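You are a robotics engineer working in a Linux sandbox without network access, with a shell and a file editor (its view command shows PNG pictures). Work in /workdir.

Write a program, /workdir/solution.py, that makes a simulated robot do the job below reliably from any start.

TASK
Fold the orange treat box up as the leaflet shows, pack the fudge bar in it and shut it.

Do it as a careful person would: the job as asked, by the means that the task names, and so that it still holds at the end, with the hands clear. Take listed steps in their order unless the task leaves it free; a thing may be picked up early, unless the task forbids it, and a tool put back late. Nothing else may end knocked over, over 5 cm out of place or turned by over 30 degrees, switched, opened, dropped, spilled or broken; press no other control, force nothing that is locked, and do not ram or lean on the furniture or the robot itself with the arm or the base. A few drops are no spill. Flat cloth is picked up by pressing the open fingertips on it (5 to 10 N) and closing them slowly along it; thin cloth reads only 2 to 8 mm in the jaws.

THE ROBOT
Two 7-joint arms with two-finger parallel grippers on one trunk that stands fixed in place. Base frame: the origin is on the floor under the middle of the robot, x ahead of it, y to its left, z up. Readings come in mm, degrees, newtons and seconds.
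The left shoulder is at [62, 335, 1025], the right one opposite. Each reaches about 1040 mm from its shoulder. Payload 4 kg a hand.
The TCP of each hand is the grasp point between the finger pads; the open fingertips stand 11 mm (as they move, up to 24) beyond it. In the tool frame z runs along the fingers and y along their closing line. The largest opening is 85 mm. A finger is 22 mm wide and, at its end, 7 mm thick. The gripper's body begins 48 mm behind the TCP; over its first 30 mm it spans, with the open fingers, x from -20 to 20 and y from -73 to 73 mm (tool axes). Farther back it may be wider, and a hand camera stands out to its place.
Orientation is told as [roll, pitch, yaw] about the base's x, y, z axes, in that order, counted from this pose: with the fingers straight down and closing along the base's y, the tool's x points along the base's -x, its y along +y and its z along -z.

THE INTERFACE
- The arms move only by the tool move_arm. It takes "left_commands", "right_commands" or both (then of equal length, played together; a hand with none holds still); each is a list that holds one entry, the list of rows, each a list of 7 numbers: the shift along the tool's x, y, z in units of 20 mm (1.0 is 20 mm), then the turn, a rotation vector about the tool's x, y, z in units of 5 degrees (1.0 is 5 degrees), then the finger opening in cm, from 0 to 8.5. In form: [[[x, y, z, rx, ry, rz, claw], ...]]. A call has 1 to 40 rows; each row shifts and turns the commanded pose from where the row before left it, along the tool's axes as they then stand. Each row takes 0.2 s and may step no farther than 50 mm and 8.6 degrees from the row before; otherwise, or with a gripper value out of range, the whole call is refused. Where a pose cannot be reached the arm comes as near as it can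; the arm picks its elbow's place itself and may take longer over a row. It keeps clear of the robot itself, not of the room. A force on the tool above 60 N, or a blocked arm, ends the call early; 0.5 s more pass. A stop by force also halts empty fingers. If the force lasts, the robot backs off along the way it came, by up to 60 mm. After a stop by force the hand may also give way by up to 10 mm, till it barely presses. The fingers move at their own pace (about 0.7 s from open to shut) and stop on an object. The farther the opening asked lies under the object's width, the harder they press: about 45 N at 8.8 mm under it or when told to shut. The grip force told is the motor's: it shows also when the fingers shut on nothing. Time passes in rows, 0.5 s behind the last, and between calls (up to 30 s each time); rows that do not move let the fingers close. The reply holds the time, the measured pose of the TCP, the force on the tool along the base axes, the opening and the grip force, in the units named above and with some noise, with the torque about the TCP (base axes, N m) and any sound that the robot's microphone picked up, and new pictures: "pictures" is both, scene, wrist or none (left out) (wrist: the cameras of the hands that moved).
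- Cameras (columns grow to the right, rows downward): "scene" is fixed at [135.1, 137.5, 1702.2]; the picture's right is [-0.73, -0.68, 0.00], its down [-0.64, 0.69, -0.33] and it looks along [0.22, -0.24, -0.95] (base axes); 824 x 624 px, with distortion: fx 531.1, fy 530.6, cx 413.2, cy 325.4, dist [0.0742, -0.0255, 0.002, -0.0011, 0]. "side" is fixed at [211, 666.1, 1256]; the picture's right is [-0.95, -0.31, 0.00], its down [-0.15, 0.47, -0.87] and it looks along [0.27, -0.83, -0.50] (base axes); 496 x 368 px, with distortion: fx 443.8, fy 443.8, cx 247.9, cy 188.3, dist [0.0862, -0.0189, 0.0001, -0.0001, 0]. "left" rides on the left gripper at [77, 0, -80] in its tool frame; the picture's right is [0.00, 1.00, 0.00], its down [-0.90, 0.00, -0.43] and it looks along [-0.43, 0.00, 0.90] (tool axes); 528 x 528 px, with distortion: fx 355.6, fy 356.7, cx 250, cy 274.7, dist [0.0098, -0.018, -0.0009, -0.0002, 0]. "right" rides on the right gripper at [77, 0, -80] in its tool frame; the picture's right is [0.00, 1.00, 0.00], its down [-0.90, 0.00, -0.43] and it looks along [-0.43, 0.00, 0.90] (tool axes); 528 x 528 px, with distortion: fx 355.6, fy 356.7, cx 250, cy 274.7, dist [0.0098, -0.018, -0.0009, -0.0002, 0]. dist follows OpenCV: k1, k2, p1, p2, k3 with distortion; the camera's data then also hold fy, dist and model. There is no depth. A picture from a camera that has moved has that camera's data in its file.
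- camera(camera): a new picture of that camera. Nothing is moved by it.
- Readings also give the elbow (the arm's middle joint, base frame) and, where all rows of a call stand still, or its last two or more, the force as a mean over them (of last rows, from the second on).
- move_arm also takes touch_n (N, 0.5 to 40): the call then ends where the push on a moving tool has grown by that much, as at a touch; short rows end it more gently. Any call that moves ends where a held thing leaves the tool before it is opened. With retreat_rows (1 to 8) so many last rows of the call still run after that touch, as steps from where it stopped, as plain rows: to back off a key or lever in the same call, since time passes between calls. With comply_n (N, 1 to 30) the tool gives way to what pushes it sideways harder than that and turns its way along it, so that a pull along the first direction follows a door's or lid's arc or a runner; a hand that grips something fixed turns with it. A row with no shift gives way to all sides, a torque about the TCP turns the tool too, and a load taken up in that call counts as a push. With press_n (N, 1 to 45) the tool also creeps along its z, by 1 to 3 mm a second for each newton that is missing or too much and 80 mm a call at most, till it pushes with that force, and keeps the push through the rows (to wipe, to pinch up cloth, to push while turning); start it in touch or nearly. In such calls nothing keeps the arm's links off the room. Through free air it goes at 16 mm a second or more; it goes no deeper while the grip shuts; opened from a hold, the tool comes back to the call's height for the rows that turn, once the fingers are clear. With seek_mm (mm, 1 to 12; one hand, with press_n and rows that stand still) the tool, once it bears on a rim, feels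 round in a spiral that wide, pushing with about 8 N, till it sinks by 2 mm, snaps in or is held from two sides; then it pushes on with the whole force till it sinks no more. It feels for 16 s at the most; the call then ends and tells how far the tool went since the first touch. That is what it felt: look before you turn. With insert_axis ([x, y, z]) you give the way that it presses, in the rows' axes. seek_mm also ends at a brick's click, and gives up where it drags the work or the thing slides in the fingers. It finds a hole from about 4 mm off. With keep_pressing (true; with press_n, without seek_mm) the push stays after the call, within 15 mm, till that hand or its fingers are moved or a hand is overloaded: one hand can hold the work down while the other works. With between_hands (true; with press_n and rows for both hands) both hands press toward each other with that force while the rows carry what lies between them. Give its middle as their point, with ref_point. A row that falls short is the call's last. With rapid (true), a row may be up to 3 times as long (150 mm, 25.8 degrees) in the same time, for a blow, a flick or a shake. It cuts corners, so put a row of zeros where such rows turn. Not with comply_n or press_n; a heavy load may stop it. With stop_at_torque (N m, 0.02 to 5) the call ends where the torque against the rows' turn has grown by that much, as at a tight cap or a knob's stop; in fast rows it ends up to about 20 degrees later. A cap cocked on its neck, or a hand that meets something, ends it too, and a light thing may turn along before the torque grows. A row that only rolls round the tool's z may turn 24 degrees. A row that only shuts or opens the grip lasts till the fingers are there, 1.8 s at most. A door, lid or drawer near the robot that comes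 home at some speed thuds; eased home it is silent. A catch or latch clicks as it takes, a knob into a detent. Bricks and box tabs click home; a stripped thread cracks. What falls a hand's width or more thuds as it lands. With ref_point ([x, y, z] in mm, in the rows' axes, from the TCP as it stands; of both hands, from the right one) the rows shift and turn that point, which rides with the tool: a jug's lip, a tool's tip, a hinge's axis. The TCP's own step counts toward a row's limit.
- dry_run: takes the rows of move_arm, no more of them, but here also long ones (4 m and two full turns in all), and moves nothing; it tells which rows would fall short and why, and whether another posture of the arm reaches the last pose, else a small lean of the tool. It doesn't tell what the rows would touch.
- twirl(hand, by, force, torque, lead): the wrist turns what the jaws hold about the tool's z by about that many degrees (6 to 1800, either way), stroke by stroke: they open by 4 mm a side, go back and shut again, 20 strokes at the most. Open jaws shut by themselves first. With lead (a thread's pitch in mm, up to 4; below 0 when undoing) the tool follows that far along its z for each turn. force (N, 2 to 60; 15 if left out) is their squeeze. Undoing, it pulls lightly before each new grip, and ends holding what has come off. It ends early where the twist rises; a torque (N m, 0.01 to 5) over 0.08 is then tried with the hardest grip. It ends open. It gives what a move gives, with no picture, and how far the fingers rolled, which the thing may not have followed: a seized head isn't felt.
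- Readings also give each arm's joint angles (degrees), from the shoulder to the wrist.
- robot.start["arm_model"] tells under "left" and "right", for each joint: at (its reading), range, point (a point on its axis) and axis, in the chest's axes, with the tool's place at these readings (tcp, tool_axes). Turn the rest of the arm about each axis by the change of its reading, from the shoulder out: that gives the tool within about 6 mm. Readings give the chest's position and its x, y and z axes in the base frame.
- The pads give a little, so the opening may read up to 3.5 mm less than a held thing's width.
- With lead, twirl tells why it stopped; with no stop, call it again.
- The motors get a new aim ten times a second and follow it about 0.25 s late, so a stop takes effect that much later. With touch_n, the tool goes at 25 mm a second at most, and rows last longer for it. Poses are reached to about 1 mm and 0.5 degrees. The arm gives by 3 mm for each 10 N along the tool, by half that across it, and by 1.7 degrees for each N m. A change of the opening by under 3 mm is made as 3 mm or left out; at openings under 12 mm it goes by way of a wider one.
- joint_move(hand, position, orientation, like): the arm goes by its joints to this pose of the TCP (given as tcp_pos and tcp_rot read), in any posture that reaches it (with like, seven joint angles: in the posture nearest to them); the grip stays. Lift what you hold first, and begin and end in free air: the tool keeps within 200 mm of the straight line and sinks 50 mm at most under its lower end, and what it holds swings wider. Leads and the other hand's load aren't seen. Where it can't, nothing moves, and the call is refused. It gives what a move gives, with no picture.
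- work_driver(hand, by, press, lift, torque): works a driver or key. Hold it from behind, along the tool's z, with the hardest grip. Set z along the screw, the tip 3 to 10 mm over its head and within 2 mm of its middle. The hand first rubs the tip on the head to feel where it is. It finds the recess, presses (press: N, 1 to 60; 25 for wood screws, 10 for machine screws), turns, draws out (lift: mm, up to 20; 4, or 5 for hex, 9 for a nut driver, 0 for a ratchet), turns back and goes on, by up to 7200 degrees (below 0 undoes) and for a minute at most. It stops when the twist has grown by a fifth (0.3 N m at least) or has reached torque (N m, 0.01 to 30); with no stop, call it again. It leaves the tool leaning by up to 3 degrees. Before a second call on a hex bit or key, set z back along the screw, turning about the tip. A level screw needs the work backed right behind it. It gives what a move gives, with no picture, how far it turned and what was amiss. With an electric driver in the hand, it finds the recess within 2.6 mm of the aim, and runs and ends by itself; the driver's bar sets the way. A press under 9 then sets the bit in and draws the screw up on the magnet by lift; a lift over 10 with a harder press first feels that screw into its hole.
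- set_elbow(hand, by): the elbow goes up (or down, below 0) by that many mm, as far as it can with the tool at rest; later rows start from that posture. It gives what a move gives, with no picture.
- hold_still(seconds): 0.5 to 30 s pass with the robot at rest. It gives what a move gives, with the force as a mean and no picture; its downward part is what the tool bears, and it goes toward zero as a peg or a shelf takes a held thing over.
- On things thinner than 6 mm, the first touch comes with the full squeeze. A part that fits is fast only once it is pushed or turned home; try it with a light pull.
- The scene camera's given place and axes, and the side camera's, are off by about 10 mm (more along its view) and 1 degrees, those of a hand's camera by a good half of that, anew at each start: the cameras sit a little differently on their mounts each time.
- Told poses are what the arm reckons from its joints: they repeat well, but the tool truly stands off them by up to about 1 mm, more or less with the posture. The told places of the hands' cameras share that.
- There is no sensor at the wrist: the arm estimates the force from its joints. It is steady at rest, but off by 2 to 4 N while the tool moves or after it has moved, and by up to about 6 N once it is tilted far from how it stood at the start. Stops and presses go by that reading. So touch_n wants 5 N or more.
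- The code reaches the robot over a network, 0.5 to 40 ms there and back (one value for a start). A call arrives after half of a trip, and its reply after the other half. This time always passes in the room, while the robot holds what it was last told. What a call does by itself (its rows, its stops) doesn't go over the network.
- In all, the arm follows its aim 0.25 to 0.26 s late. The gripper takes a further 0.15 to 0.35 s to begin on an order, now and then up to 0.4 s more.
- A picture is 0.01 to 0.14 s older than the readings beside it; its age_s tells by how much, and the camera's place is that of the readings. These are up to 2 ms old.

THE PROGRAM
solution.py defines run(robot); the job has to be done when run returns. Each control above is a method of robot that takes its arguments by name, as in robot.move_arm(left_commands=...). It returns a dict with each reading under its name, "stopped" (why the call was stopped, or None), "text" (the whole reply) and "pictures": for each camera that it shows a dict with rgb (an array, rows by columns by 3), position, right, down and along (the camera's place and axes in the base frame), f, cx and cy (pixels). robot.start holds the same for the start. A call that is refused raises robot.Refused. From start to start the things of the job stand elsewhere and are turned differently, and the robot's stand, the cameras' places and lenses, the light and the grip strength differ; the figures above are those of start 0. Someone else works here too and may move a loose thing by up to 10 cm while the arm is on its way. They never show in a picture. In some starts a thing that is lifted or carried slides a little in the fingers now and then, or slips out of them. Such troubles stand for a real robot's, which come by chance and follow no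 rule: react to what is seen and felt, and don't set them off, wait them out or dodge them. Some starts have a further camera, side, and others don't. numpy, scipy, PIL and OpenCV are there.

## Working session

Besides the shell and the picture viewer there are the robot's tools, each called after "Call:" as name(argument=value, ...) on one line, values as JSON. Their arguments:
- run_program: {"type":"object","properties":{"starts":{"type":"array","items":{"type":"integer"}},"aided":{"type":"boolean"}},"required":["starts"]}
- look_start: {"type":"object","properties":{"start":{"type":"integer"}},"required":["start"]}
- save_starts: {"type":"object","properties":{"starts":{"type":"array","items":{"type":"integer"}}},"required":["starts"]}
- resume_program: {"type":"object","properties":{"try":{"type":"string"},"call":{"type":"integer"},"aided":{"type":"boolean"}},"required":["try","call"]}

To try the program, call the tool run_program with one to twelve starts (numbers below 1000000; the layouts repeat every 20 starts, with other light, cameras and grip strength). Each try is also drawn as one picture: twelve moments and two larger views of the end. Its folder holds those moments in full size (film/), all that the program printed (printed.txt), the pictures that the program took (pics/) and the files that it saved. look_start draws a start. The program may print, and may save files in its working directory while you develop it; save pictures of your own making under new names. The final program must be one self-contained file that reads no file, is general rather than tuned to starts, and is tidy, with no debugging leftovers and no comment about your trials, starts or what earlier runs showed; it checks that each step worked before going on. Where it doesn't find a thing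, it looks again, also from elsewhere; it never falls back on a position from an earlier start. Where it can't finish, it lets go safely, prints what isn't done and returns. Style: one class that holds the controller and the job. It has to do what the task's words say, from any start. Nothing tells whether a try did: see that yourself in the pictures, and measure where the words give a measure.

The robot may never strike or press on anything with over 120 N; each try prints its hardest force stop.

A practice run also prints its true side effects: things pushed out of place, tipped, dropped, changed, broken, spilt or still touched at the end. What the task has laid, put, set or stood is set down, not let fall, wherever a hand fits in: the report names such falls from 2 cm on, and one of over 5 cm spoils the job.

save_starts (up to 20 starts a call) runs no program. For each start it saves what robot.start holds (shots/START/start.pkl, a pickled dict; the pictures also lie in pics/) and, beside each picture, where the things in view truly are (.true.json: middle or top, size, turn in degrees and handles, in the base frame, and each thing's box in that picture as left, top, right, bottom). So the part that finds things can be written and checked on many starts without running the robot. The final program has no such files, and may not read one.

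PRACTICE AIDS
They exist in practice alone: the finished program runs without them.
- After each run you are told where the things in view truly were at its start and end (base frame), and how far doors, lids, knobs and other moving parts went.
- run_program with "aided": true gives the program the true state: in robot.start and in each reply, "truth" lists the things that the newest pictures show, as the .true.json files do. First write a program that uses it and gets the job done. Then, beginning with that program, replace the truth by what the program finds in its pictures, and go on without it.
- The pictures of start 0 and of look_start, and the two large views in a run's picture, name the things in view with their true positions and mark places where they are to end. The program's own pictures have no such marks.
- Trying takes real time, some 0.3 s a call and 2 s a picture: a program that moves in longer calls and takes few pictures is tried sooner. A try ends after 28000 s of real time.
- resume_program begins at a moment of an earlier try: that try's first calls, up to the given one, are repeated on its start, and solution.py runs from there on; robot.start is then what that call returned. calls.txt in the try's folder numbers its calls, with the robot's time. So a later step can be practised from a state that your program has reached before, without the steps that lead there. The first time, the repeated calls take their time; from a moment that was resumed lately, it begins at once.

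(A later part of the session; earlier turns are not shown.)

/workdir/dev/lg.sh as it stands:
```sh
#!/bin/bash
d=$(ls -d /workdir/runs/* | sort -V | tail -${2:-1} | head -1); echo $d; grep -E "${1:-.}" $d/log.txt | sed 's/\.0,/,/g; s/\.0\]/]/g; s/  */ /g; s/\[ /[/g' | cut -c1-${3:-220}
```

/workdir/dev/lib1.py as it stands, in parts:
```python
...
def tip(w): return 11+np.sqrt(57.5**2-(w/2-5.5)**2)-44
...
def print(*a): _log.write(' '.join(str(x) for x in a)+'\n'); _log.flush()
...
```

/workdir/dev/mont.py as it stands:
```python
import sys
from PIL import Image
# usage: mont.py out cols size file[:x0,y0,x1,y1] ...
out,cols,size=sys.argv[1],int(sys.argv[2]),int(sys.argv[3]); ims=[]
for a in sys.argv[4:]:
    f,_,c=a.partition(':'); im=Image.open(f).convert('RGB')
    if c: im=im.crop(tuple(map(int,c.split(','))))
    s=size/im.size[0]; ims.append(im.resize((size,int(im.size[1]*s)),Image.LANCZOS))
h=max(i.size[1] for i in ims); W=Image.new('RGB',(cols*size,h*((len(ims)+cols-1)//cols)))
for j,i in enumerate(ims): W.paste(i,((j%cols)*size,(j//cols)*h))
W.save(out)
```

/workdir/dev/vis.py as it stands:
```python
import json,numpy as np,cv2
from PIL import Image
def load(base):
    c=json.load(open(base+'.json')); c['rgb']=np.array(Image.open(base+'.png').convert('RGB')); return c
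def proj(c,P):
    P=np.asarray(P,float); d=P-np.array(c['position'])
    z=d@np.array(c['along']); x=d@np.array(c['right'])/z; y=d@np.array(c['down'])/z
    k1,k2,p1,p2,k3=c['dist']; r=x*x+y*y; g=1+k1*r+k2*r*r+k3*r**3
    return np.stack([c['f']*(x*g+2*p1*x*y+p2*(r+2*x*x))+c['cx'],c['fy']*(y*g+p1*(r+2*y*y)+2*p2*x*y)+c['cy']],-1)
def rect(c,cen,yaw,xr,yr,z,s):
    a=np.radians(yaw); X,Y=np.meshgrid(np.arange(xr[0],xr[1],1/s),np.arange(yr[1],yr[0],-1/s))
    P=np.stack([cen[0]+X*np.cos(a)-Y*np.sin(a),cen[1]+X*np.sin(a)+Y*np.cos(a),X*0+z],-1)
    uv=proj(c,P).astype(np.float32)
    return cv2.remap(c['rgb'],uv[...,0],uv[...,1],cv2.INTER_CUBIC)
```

```bash
cd /workdir; dev/lg.sh . 
```

```text
/workdir/runs/011_start13
1 in L e[0.8 -3.5 0.3] r0.4 F[3. -5.3 0.6] w50.5 (r F[-1.9 3.9 23.3]) | box [394, -70, 741] -106.0 t0 F=56
2 y-64 L e[0.5 -2.7 0.1] r0.4 F[3.4 -5.1 0. ] w50.5 (r F[-1.1 2.5 20.1]) | box [394, -70, 741] -106.0 t0 F=65
3 rel L e[0.2 0. -0. ] r0.4 F[5.1 0.7 -1.2] w50.5 (r F[-0.5 1.8 18.5]) | box [394, -70, 741] -106.0 t0 F=35
4 y-58 L e[0.1 -2.5 -0.3] r0.4 F[2.3 -4. -0.2] w50.5 (r F[-1.2 3.6 13.4]) | box [398, -71, 741] -106.0 t0 F=67
5 rel L e[0.4 0.1 -0.2] r0.4 F[2.6 0.7 0.1] w50.5 (r F[-1.2 3.5 13.5]) | box [398, -71, 741] -106.0 t0 F=35
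6 y-52 L e[0.9 -3.1 -0.6] r0.4 F[1. -6.1 1.2] w50.5 (r F[-0.7 4.4 11.2]) | box [400, -72, 741] -106.0 t0 F=75
7 rel L e[-0.1 -0.3 -0.8] r0.4 F[3.4 -0.4 -0.1] w50.5 (r F[-0.6 4.3 11.5]) | box [400, -72, 741] -106.0 t0 F=35
8 y-46 L e[1. -3.2 -2. ] r0.5 F[4.1 -3.8 -1.5] w50.5 (r F[-0.8 5.5 7.9]) | box [408, -74, 741] -106.0 t0 F=75
9 rel L e[0.1 0.1 -0.9] r0.4 F[3.9 1.4 0.8] w50.5 (r F[-0.3 4.5 8.5]) | box [408, -74, 741] -106.0 t0 F=37
10 R e[2.6 -16.8 -18.5] r0.6 F[-0.2 1. 1.3] w70.8 stopped in row 3 (right hand): the held thing left the tool; the commanded pose is now the measured one | box [407, -74, 741] -106.0 t0 F=37 stopped in row 3 (right hand)
11 R e[0.4 -0.5 -0.1] r0.1 F[0.4 1.9 2.2] w70.5 | box [407, -74, 741] -106.0 t0 F=37
12 R e[0.1 -0.5 -0.7] r0.2 F[-0.2 0.5 1.1] w70.5 | box [407, -74, 741] -106.0 t0 F=37
13 L e[0.2 -0.5 -0.5] r0.4 F[2.8 -0. -0.9] w50.5 | box [408, -75, 741] -106.0 t0 F=37
14 L e[-0.5 -0.4 -0.9] r0.5 F[3.4 0.2 -1. ] w30.5 | box [408, -75, 741] -106.0 t0 F=37
15 L e[0.8 0.6 2.2] r0.2 F[4. -0.5 3. ] w30.8 | box [408, -75, 741] -106.0 t0 F=37
16 grip L e[-0.1 0.9 0. ] r0.3 F[6.5 0.3 -1.2] w2.8 | box [408, -75, 742] -106.0 t0 F=37
17 A90 L e[0.1 0.8 1.1] r0.4 F[2.1 -1.3 0.5] w2.8 | box [409, -75, 742] -106.0 t0 F=89
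18 L e[0.2 0. 0.3] r0.4 F[3.7 -0.6 0.3] w2.8 | box [409, -75, 742] -106.0 t0 F=65
19 open L e[0.4 0.6 0.5] r0.5 F[4.2 0.1 -2.3] w50.0 | box [416, -78, 742] -106.0 t0 F=44
20 open L e[0.7 0.4 0.3] r0.5 F[2.8 0.8 -0.3] w50.0 | box [416, -78, 742] -106.0 t0 F=44
21 L e[0.3 -0.5 2.6] r0.5 F[4.4 -0.8 5.2] w51.2 | box [416, -78, 742] -106.0 t0 F=44
22 L e[0. 0.5 0.6] r0.1 F[3.7 -0.1 1.4] w2.8 | box [417, -78, 741] -106.0 t0 F=43
23 A105 L e[-0.3 0. 1.7] r0.4 F[1.2 0.1 3.4] w2.8 | box [417, -78, 742] -106.0 t0 F=105
24 L e[-0.1 0.5 1.9] r0.2 F[0.8 2.3 0.9] w2.8 | box [418, -78, 741] -106.0 t0 F=80
25 open L e[0.4 -0.3 -0.2] r0.2 F[3. 1.3 0.1] w50.0 | box [425, -81, 742] -106.0 t0 F=52
26 open L e[0.1 -0.2 0.3] r0.2 F[3.4 1.4 -0.5] w50.0 | box [425, -81, 742] -106.0 t0 F=52
27 L e[0.2 -1.2 2.7] r0.5 F[2.8 0.3 2.2] w50.5 | box [425, -81, 742] -106.0 t0 F=52
28 L e[0.4 0.3 0.5] r0.3 F[4.1 3. -2.1] w2.8 | box [425, -80, 742] -106.0 t0 F=52
29 A120 L e[-0.4 -0.6 0.8] r0.4 F[-1.1 0.5 2.4] w2.8 | box [425, -78, 741] -106.0 t0 F=120
30 L e[-0.2 -0.5 0.7] r0.4 F[1.2 -0.2 2.3] w2.8 | box [425, -76, 742] -106.0 t0 F=95
31 open L e[-0.2 -0.5 0.1] r0.4 F[0.7 1.2 -0.2] w49.5 | box [433, -78, 742] -107.0 t0 F=60
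32 open L e[0.7 -0.6 0. ] r0.4 F[1.2 0.7 -0.5] w49.5 | box [436, -79, 742] -107.0 t0 F=60
33 look box [436, -79, 742] -107.0 t0 F=60
34 L e[-0.1 -0.3 1.2] r0.5 F[3.9 1.1 1.1] w49.5 | box [437, -79, 742] -107.0 t0 F=60
35 L e[0.5 -0.8 0.5] r0.5 F[4.5 2.4 1.5] w2.8 | box [437, -79, 742] -107.0 t0 F=60
36 A135 L e[0.3 -1.5 1.1] r0.4 F[0. 1.6 2.9] w2.8 | box [435, -79, 742] -107.0 t0 F=135
37 L e[-0.2 -1.5 1. ] r0.2 F[1.3 0.1 3.5] w2.8 | box [433, -79, 742] -107.0 t0 F=110 lfe=-1 rfe=-1
38 open L e[0.6 -2.2 -0.2] r0.3 F[-0.8 1.8 0. ] w50.5 | box [440, -81, 742] -108.0 t0 F=69 lfe=-1 rfe=-1
39 open L e[-0.3 -1.6 0.3] r0.3 F[0.2 -0.4 0.5] w50.5 | box [447, -82, 742] -108.0 t0 F=69 lfe=-1 rfe=-1
40 L e[0.5 -1.5 0.2] r0.3 F[2.5 0.8 -1.8] w50.5 | box [447, -82, 742] -108.0 t0 F=69 lfe=-1 rfe=-1
41 L e[0.5 -1.7 0.2] r0.4 F[3.5 1.2 0.9] w2.8 | box [446, -82, 742] -108.0 t0 F=69 lfe=-1 rfe=-1
42 A150 L e[-0.1 -7.9 9.2] r16.4 F[-1.9 -2.4 1.9] w2.8 | box [445, -81, 742] -108.0 t0 F=134 lfe=-1 rfe=-1 left hand out of reach, approached as far as the arm can: row 13 (row 13: joint 6 at its end (1 is at the shoulde
43 L e[0.5 -11.2 5.6] r16.3 F[1.1 1.3 3. ] w2.8 | box [443, -81, 742] -108.0 t0 F=109 lfe=-1 rfe=-1
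44 open L e[0.3 -10.3 3.7] r16.4 F[-0.9 -0.5 -0.5] w50.5 | box [448, -83, 742] -108.0 t0 F=72 lfe=-1 rfe=-1
45 open L e[0.1 -11.3 4.4] r16.3 F[-0.4 1.2 -0.4] w50.5 | box [451, -84, 742] -108.0 t0 F=72 lfe=-1 rfe=-1
46 L e[0.6 -11.3 -0.9] r16.6 F[3. 0.7 1.4] w50.5 | box [451, -84, 742] -108.0 t0 F=72 lfe=-1 rfe=-1
47 L e[0.3 -11.8 -3.5] r16.3 F[3.5 1. -0.9] w2.8 | box [450, -83, 742] -108.0 t0 F=56 lfe=-1 rfe=-1
```

```bash
cd /workdir
cat > dev/kin.py <<'E'
import numpy as np,pickle
from scipy.spatial.transform import Rotation as Rot
AM=pickle.load(open('/workdir/shots/0/start.pkl','rb'))['arm_model']
def rod(a,t):
    K=np.array([[0,-a[2],a[1]],[a[2],0,-a[0]],[-a[1],a[0],0]]); return np.eye(3)+np.sin(t)*K+(1-np.cos(t))*K@K
class Arm:
    def __init__(s,h):
        m=AM[h]; s.q0=np.radians(m['at']); s.lim=np.radians(m['range']); s.P=np.array(m['point'])+[0,0,1025]
        s.A=np.array(m['axis']); s.A/=np.linalg.norm(s.A,axis=1)[:,None]; s.t=np.array(m['tcp'])+[0,0,1025]; s.T=np.array(m['tool_axes']).T
    def fk(s,q):
        R=np.eye(3);t=np.zeros(3);P=[];A=[]
        for i in range(7):
            P.append(R@s.P[i]+t);A.append(R@s.A[i]); r=rod(s.A[i],q[i]-s.q0[i]); t=t+R@(s.P[i]-r@s.P[i]); R=R@r
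        return R@s.t+t,R@s.T,np.array(P),np.array(A)
    def ik(s,p,R,q,it=60,null=0.3):
        mid=s.lim.mean(1);half=(s.lim[:,1]-s.lim[:,0])/2
        for k in range(it):
            t,T,P,A=s.fk(q); e=np.r_[(p-t)/300,Rot.from_matrix(R@T.T).as_rotvec()]
            J=np.vstack([np.cross(A,t-P).T/300,A.T]); Ji=J.T@np.linalg.inv(J@J.T+1e-4*np.eye(6))
            u=(q-mid)/half; g=-np.sign(u)*np.abs(u)**7*(null if k<it-8 else 0)
            d=Ji@e+(np.eye(7)-Ji@J)@g; d*=min(1,0.3/np.abs(d).max()); q=np.clip(q+d,s.lim[:,0],s.lim[:,1])
        t,T,P,A=s.fk(q)
        return q,np.linalg.norm(p-t)+300*Rot.from_matrix(R@T.T).magnitude()
E
python3 - <<'E'
import sys; sys.path.insert(0,'/workdir/dev')
from kin import *
from vis import *
R0=np.diag([-1.,1,-1])
for h in('left','right'):
  a=Arm(h); a.lim[6]=[-9,9]
  for p in([400,-80,760],[560,-80,760]):
    out=[]
    for d in range(0,360,45):
        q=a.q0.copy();best=0
        for l in range(0,91,10):
            R=Rot.from_rotvec(np.radians(l)*np.array([-np.sin(np.radians(d)),np.cos(np.radians(d)),0])).as_matrix()@R0
            q,e=a.ik(np.array(p,float),R,q,30)
            if e>2: break
            best=l
        out.append((d,best))
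    print(h,p,out)
# hand outline from the side pictures
import glob
fs=sorted(glob.glob('/workdir/dev/0*_left.png')); ims=[]
for f,xo in zip(fs,(0,0,0)):
    c=load(f[:-4]); s=2.5
    X,Z=np.meshgrid(np.arange(-110,110,1/s),np.arange(-30,210,1/s))
    P=np.stack([450+X,X*0-200,950+Z],-1); uv=proj(c,P).astype(np.float32)
    I=cv2.remap(c['rgb'],uv[...,0],uv[...,1],cv2.INTER_CUBIC); I=(255*(I/255.)**0.5).astype(np.uint8)
    for x in range(-100,110,20): cv2.line(I,(int((x+110)*s),0),(int((x+110)*s),2000),(0,0,255),1); cv2.putText(I,str(x),(int((x+110)*s)+2,12),0,.4,(255,0,0))
    for z in range(-20,210,20): cv2.line(I,(0,int((z+30)*s)),(2000,int((z+30)*s)),(0,0,255),1); cv2.putText(I,str(z),(2,int((z+30)*s)-2),0,.4,(255,0,0))
    ims.append(I)
Image.fromarray(np.hstack(ims)).save('/tmp/a.png')
E
```

```text
left [400, -80, 760] [(0, 50), (45, 90), (90, 90), (135, 90), (180, 90), (225, 90), (270, 40), (315, 30)]
left [560, -80, 760] [(0, 20), (45, 60), (90, 90), (135, 90), (180, 90), (225, 80), (270, 20), (315, 10)]
right [400, -80, 760] [(0, 60), (45, 50), (90, 80), (135, 90), (180, 90), (225, 30), (270, 90), (315, 90)]
right [560, -80, 760] [(0, 30), (45, 30), (90, 60), (135, 90), (180, 70), (225, 90), (270, 90), (315, 70)]
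```

View /tmp/a.png

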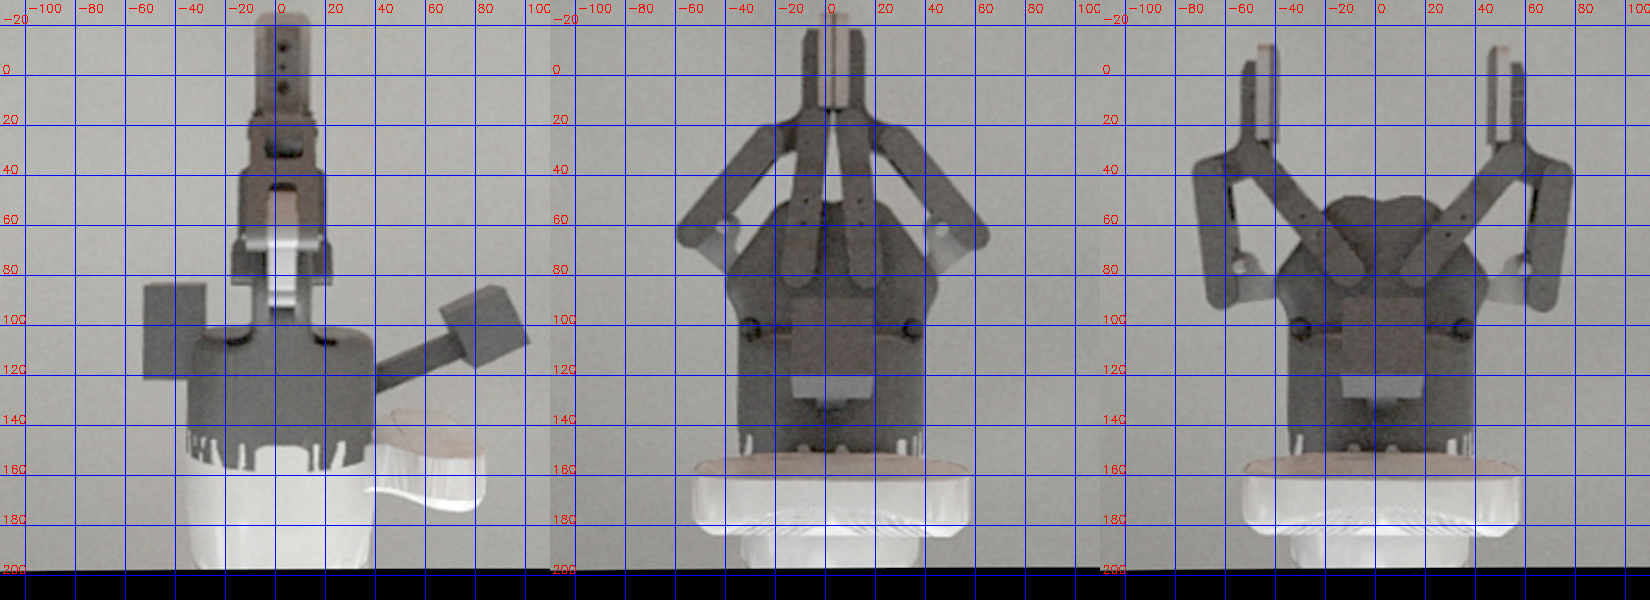

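```bash
cd /workdir; ls . dev runs
```

```text
.:
dev
pics
runs
shots
solution.py
start0

dev:
043_left.json
043_left.png
045_left.json
045_left.png
048_left.json
048_left.png
kin.py
lg.sh
lib0.py
lib1.py
mont.py
vis.py

runs:
002_start0
003_start13
004_start13
005_start13
006_start13
007_start13
008_start13
009_start13
010_start13
011_start13
```

```bash
cd /workdir; cat > dev/lib2.py <<'E'
import numpy as np
from scipy.spatial.transform import Rotation as Rot
np.set_printoptions(precision=1,suppress=True,linewidth=200)
R0=np.diag([-1.,1,-1]); H=('left','right')
_log=open('log.txt','w')
def log(*a): _log.write(' '.join(str(x) for x in a)+'\n'); _log.flush()
def V(*a): return np.array(a,float)
def rz(a): return Rot.from_euler('z',a,degrees=True).as_matrix()
def tip(w): return 11+np.sqrt(57.5**2-(w/2-5.5)**2)-44
def sind(a): return np.sin(np.radians(a))
def cosd(a): return np.cos(np.radians(a))
def axes(a): return Rot.from_rotvec([-a[4],a[3],0],degrees=True).as_matrix()@rz(a[5])@R0
def tcp(a): return a[:3]-axes(a)[:,2]*tip(a[6])
SH={'front wall':'F','back wall':'B','left front ear':'lfe','left back ear':'lbe','right front ear':'rfe','right back ear':'rbe','left outer wall':'LO','left wall top':'LT','left inner wall':'LI','right outer wall':'RO','right wall top':'RT','right inner wall':'RI','lid':'lid','left lid wing':'lw','right lid wing':'rw','tuck flap':'tuck'}
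def spheres(a):
    w=a[6]/2;t=tip(a[6]);S=[]
    for s in(-1,1):
        for x in(-6,6): S+=[(x,s*(w+5),t-d,5.5) for d in(6,16,26,36)]
        k=np.array([s*(w+22),t-50]);e=np.array([s*(55+w*.15),-65-w*.5])
        S+=[(0,s*(w+8),t-44,13)]+[(x,*(k+(e-k)*u),9) for u in(0,.33,.66,1) for x in(-8,8)]
    S+=[(0,0,-68,22),(0,-22,-80,22),(0,22,-80,22),(0,0,-120,39),(0,0,-150,39),(0,0,-190,40),(0,0,-230,44),(0,0,-270,48),(0,0,-310,52),(-42,0,-94,16),(-42,0,-112,16),(80,0,-100,22),(55,0,-115,8)]+[(60,y,-155,22) for y in(-28,0,28)]
    S=np.array(S); return tcp(a)+S[:,:3]@axes(a).T,S[:,3]
def gap(a,b):
    (P,r),(Q,s)=spheres(a),spheres(b); return (np.linalg.norm(P[:,None]-Q[None],axis=2)-r[:,None]-s[None]).min()
class B:
    def __init__(s,robot):
        s.r=robot; s.last=robot.start; s.n=0; s.aim={}; s.T={}; s.upd()
        for h in H:
            j=s.last[h+'_joint angles']; s.aim[h]=V(0,0,0,0,0,0,min(85,round(s.last[h+'_width'])))
            s.aim[h][5]=(145 if h=='left' else -139)-j[6]
            s.aim[h]=s.meas(h)
    def meas(s,h):
        R=Rot.from_euler('xyz',s.last[h+'_tcp_rot'],degrees=True).as_matrix()@R0; up=-R[:,2]; a=s.aim[h].copy()
        n=np.hypot(up[0],up[1]); a[3:5]=up[:2]*np.degrees(np.arctan2(n,up[2]))/max(n,1e-9)
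        Y=Rot.from_rotvec([a[4],-a[3],0],degrees=True).as_matrix()@R@R0
        a[5]+=(np.degrees(np.arctan2(Y[1,0],Y[0,0]))-a[5]+180)%360-180
        a[:3]=s.last[h+'_tcp_pos']+R[:,2]*tip(a[6]); return a
    def upd(s):
        s.seen={t['name']:t for t in s.last.get('truth') or []}; s.T.update(s.seen)
    def loc(s):
        "box frame from the truth, averaged over the pivots for finer resolution"
        b=s.T['orange treat box']; s.c=V(*b['centre'][:2],740); s.yaw=b['yaw']
        PV={'front wall':(0,-52.5),'back wall':(0,52.5),'left outer wall':(-88.2,0),'right outer wall':(88.2,0)}
        A=[(0,0)];Q=[b['centre'][:2]]
        for k,v in PV.items():
            if 'orange treat box '+k in s.seen: A.append(v);Q.append(s.seen['orange treat box '+k]['pivot'][:2])
        s.Rb=rz(s.yaw); s.c[:2]=(np.array(Q)-np.array(A)@s.Rb[:2,:2].T).mean(0)
    def ang(s,k): return s.T['orange treat box '+{v:n for n,v in SH.items()}[k]]['now']
    def st(s):
        b=s.seen.get('orange treat box')
        if b: d=s.Rb.T@(b['centre']-s.c)
        return (f"box[{d[0]:.0f} {d[1]:.0f} {d[2]:.0f}] {(b['yaw']-s.yaw+180)%360-180:.0f} t{b['tilt']} " if b else '')+' '.join(f"{v}={s.seen['orange treat box '+k]['now']:.0f}" for k,v in SH.items() if 'orange treat box '+k in s.seen and abs(s.seen['orange treat box '+k]['now'])>1.5)
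    def at(s,h,p,lean=(0,0),spin=0,w=0,off=(0,0,0)):
        yaw=spin+s.yaw+90; cur=s.aim[h][5]; yaw=cur+(yaw-cur+180)%360-180; mid=135 if h=='left' else -135
        if abs(yaw-mid)>185: yaw-=360*np.sign(yaw-mid)
        a=V(0,0,0,*(s.Rb[:2,:2]@V(*lean)),yaw,w); a[:3]=s.c+s.Rb@V(*p)-axes(a)@V(*off); return a
    def up(s,h,dz,w=None):
        a=s.aim[h].copy(); a[2]+=dz
        if w is not None: a[6]=w
        return a
    def move(s,left=(),right=(),v=40,av=8,tag='',pic=None,**k):
        paths={h:list(p) for h,p in zip(H,(left,right)) if len(p)}
        n=max(map(len,paths.values())); seq={h:[s.aim[h]] for h in paths}
        for i in range(n):
            ends={h:(seq[h][-1],P[min(i,len(P)-1)]) for h,P in paths.items()}
            m=int(np.ceil(max(max(1,np.linalg.norm(b[:3]-a[:3])/v,(np.linalg.norm(b[3:5]-a[3:5])+abs(b[5]-a[5]))/av) for a,b in ends.values())))
            for h,(a,b) in ends.items():
                for j in range(1,m+1): seq[h].append(a+(b-a)*j/m)
        rows={h:[[float(x) for x in(*(axes(a).T@(tcp(b)-tcp(a))/20),*(Rot.from_matrix(axes(a).T@axes(b)).as_rotvec(degrees=True)/5),b[6]/10)] for a,b in zip(S,S[1:])] for h,S in seq.items()}
        N=len(next(iter(rows.values())))
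        g=min(gap(*[seq[h][i] if h in seq else s.aim[h] for h in H]) for i in range(1,N+1))
        low=min((lambda P,r:(P[:,2]-r)[r>6].min())(*spheres(a)) for S in seq.values() for a in S)-740
        for i in range(0,N,40):
            kk=dict(k)
            if i+40>=N and pic: kk['pictures']=pic
            s.last=s.r.move_arm(**{h+'_commands':[rows[h][i:i+40]] for h in rows},**kk); s.n+=1
            if s.last['stopped']: break
        s.upd(); out=f'{s.n} {tag} '
        for h in H:
            F=s.Rb.T@s.last[h+'_wrist_force']
            if h in paths:
                s.aim[h]=seq[h][min(N,i+40)].copy(); m=s.meas(h); e=m-s.aim[h]
                out+=f"{h[0].upper()} e{s.Rb.T@e[:3]} r{np.linalg.norm(e[3:6]):.1f} F{np.round(F).astype(int)} w{s.last[h+'_width']:.0f} "
                if s.last['stopped'] or 'press_n' in k or 'out of reach' in s.last['text']: s.aim[h]=m
            elif np.linalg.norm(F)>6: out+=f"({h[0]} F{np.round(F).astype(int)}) "
        extra=[l for l in s.last['text'].split('\n') if not any(l.startswith(x) for x in('time','left_','right_','chest','left joints allow','right joints allow'))]
        log(out,f'GAP{g:.0f}' if g<15 else '',f'LOW{low:.0f}' if low<5 else '','|',s.st() if pic else '',*extra)
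        return s.last
    def go(s,h,*P,**k): return s.move(**{h:P},**k)
    def look(s,c='scene'):
        r=s.r.camera(camera=c); s.last={**s.last,**r}; s.upd(); log('look',s.st())
L,R='left','right'
E
cat > dev/e.py <<'E'
def run(robot):
    b=B(robot); b.loc()
    hold=lambda z:b.at(L,(122,-18,z),(45,0),0)
    X=45
    lift=lambda y,z,l=3,x=X:b.at(R,(x,y,z),(0,l),0,0,(11,0,0))
    b.move([b.at(L,(122,-150,200),(0,0),180),hold(100)],[lift(256,200),lift(256,60)])
    b.move([hold(15)],[lift(256,15,0)]); b.move([hold(-3)],[lift(252,-1,0)],v=4,tag='hold')
    pen=3.5
    b.go(R,lift(246-pen,-0.5,0),v=3,tag='push',pic='wrist')
    r=193.5-pen; a0=0
    for a in (4,10,16,24,32,45):
        b.go(R,*[lift(52.5+r*cosd(t),r*sind(t),0) for t in np.linspace(a0,a,4)[1:]],v=10,tag=f'a{a}',pic='wrist'); a0=a
    b.go(R,lift(52.5+(r+15)*cosd(a),(r+15)*sind(a),0),lift(270,150,0),tag='rel',pic='wrist')
E
cat dev/lib2.py dev/e.py > solution.py
```

```text
(no output)
```

Call:
run_program(starts=[1], aided=true)

```text
start 1: the program ran to its end; ended at 21 s after 12 calls; force stops 0; side effects: none; picture: runs/012_start1/film.png
truly, at the start (base frame, mm): orange treat box middle [427.0, -17.0, 741.0], turned -173.0 degrees; fudge bar middle [330.0, 290.0, 751.0], turned 151.0 degrees; orange treat box inside top [427.0, -21.0, 743.0], turned -173.0 degrees; orange treat box back wall middle [436.0, -94.0, 741.0], turned to -0.0 degrees (shut 90.0, open 0.0); orange treat box lid middle [446.0, -168.0, 741.0], turned to -0.0 degrees (shut 90.0, open 0.0); orange treat box left back ear middle [543.0, -79.0, 741.0], turned to 0.0 degrees (shut 90.0, open 0.0); orange treat box left lid wing middle [540.0, -158.0, 741.0], turned to 0.0 degrees (shut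 90.0, open 0.0); orange treat box right back ear middle [330.0, -106.0, 741.0], turned to 0.0 degrees (shut 90.0, open 0.0); orange treat box right lid wing middle [352.0, -181.0, 741.0], turned to 0.0 degrees (shut 90.0, open 0.0); orange treat box tuck flap middle [454.0, -240.0, 741.0], turned to -0.0 degrees (shut 90.0, open 0.0); orange treat box left outer wall middle [539.0, -3.0, 741.0], turned to -0.0 degrees (shut 90.0, open 0.0); orange treat box left front ear middle [524.0, 71.0, 741.0], turned to -0.0 degrees (shut 90.0, open 0.0); orange treat box right outer wall middle [315.0, -31.0, 741.0], turned to -0.0 degrees (shut 90.0, open 0.0); orange treat box front wall middle [417.0, 59.0, 741.0], turned to 0.0 degrees (shut 90.0, open 0.0); orange treat box left wall top middle [567.0, 0.0, 741.0], turned to 0.0 degrees (shut 90.0, open 0.0); orange treat box right wall top middle [287.0, -35.0, 741.0], turned to -0.0 degrees (shut 90.0, open 0.0)
truly, at the end (base frame, mm): orange treat box middle [427.0, -17.0, 741.0], turned -173.0 degrees; fudge bar middle [330.0, 290.0, 751.0], turned 151.0 degrees; orange treat box inside top [427.0, -21.0, 743.0], turned -173.0 degrees; orange treat box right front ear middle [311.0, 45.0, 741.0], turned to -0.0 degrees (shut 90.0, open 0.0); orange treat box front wall middle [417.0, 59.0, 741.0], turned to 0.0 degrees (shut 90.0, open 0.0); orange treat box lid middle [446.0, -168.0, 741.0], turned to -0.0 degrees (shut 90.0, open 0.0); orange treat box back wall middle [436.0, -94.0, 741.0], turned to -0.0 degrees (shut 90.0, open 0.0); orange treat box right lid wing middle [352.0, -181.0, 741.0], turned to 0.0 degrees (shut 90.0, open 0.0); orange treat box tuck flap middle [454.0, -240.0, 741.0], turned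 to -0.0 degrees (shut 90.0, open 0.0); orange treat box left lid wing middle [540.0, -158.0, 741.0], turned to 0.0 degrees (shut 90.0, open 0.0); orange treat box right back ear middle [330.0, -106.0, 741.0], turned to 0.0 degrees (shut 90.0, open 0.0); orange treat box left back ear middle [543.0, -79.0, 741.0], turned to 0.0 degrees (shut 90.0, open 0.0); orange treat box left front ear middle [524.0, 71.0, 741.0], turned to -0.0 degrees (shut 90.0, open 0.0); orange treat box right outer wall middle [315.0, -31.0, 741.0], turned to -0.0 degrees (shut 90.0, open 0.0); orange treat box right wall top middle [287.0, -35.0, 741.0], turned to -0.0 degrees (shut 90.0, open 0.0); orange treat box right inner wall middle [260.0, -38.0, 741.0], turned to -0.0 degrees (shut 90.0, open 0.0)
truly, parts that move: orange treat box back wall turns from 90 (shut) to 0 (open) degrees: -0 at the start, -0 to -0 on the way, -0 at the end; orange treat box lid turns from 90 (shut) to 0 (open) degrees: -0 at the start, -0 to -0 on the way, -0 at the end; orange treat box left back ear turns from 90 (shut) to 0 (open) degrees: 0 at the start, 0 to 0 on the way, 0 at the end; orange treat box left lid wing turns from 90 (shut) to 0 (open) degrees: 0 at the start, 0 to 0 on the way, 0 at the end; orange treat box right back ear turns from 90 (shut) to 0 (open) degrees: 0 at the start, 0 to 0 on the way, 0 at the end; orange treat box right lid wing turns from 90 (shut) to 0 (open) degrees: 0 at the start, 0 to 0 on the way, 0 at the end; orange treat box tuck flap turns from 90 (shut) to 0 (open) degrees: -0 at the start, -0 to -0 on the way, -0 at the end; orange treat box left outer wall turns from 90 (shut) to 0 (open) degrees: -0 at the start, -0 to -0 on the way, -0 at the end
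```

```bash
cd /workdir; dev/lg.sh . 
```

```text
/workdir/runs/012_start1
2 L e[-23.7 -262.3 59.6] r115.5 F[-1 -1 0] w0 R e[-38.5 -129.9 103.1] r165.7 F[1 1 2] w0 | 
3 L e[-25.3 -273.7 60.4] r115.7 F[0 1 0] w0 R e[-39.5 -133. 103.9] r166.1 F[-1 0 -1] w0 | 
4 hold L e[-25.9 -275.9 60.9] r115.7 F[1 1 0] w0 R e[-38.9 -126.5 103.3] r166.1 F[0 0 2] w0 | 
5 push R e[-36.1 -107.5 102.6] r166.1 F[0 -1 0] w0 | box[-0 0 1] 0 t0 
6 a4 R e[-36.3 -105.9 102.8] r166.2 F[-1 1 -1] w0 | box[-0 0 1] 0 t0 
7 a10 R e[-35.3 -99.8 102.2] r166.1 F[2 0 -1] w0 | box[-0 0 1] 0 t0 
8 a16 R e[-33.5 -89. 101.7] r166.1 F[1 1 -2] w0 | box[-0 0 1] 0 t0 
9 a24 R e[-31.2 -69.8 100.9] r166.1 F[-1 0 -1] w0 | box[-0 0 1] 0 t0 
10 a32 R e[-27.6 -43.2 100.5] r166.1 F[1 0 -2] w0 | box[-0 0 1] 0 t0 
11 a45 R e[-20.3 11.3 98.4] r166.1 F[-1 0 -1] w0 | box[-0 0 1] 0 t0 
12 rel R e[-40.7 -151.6 103.9] r166.2 F[-1 1 0] w0 | box[-0 0 1] 0 t0 
```

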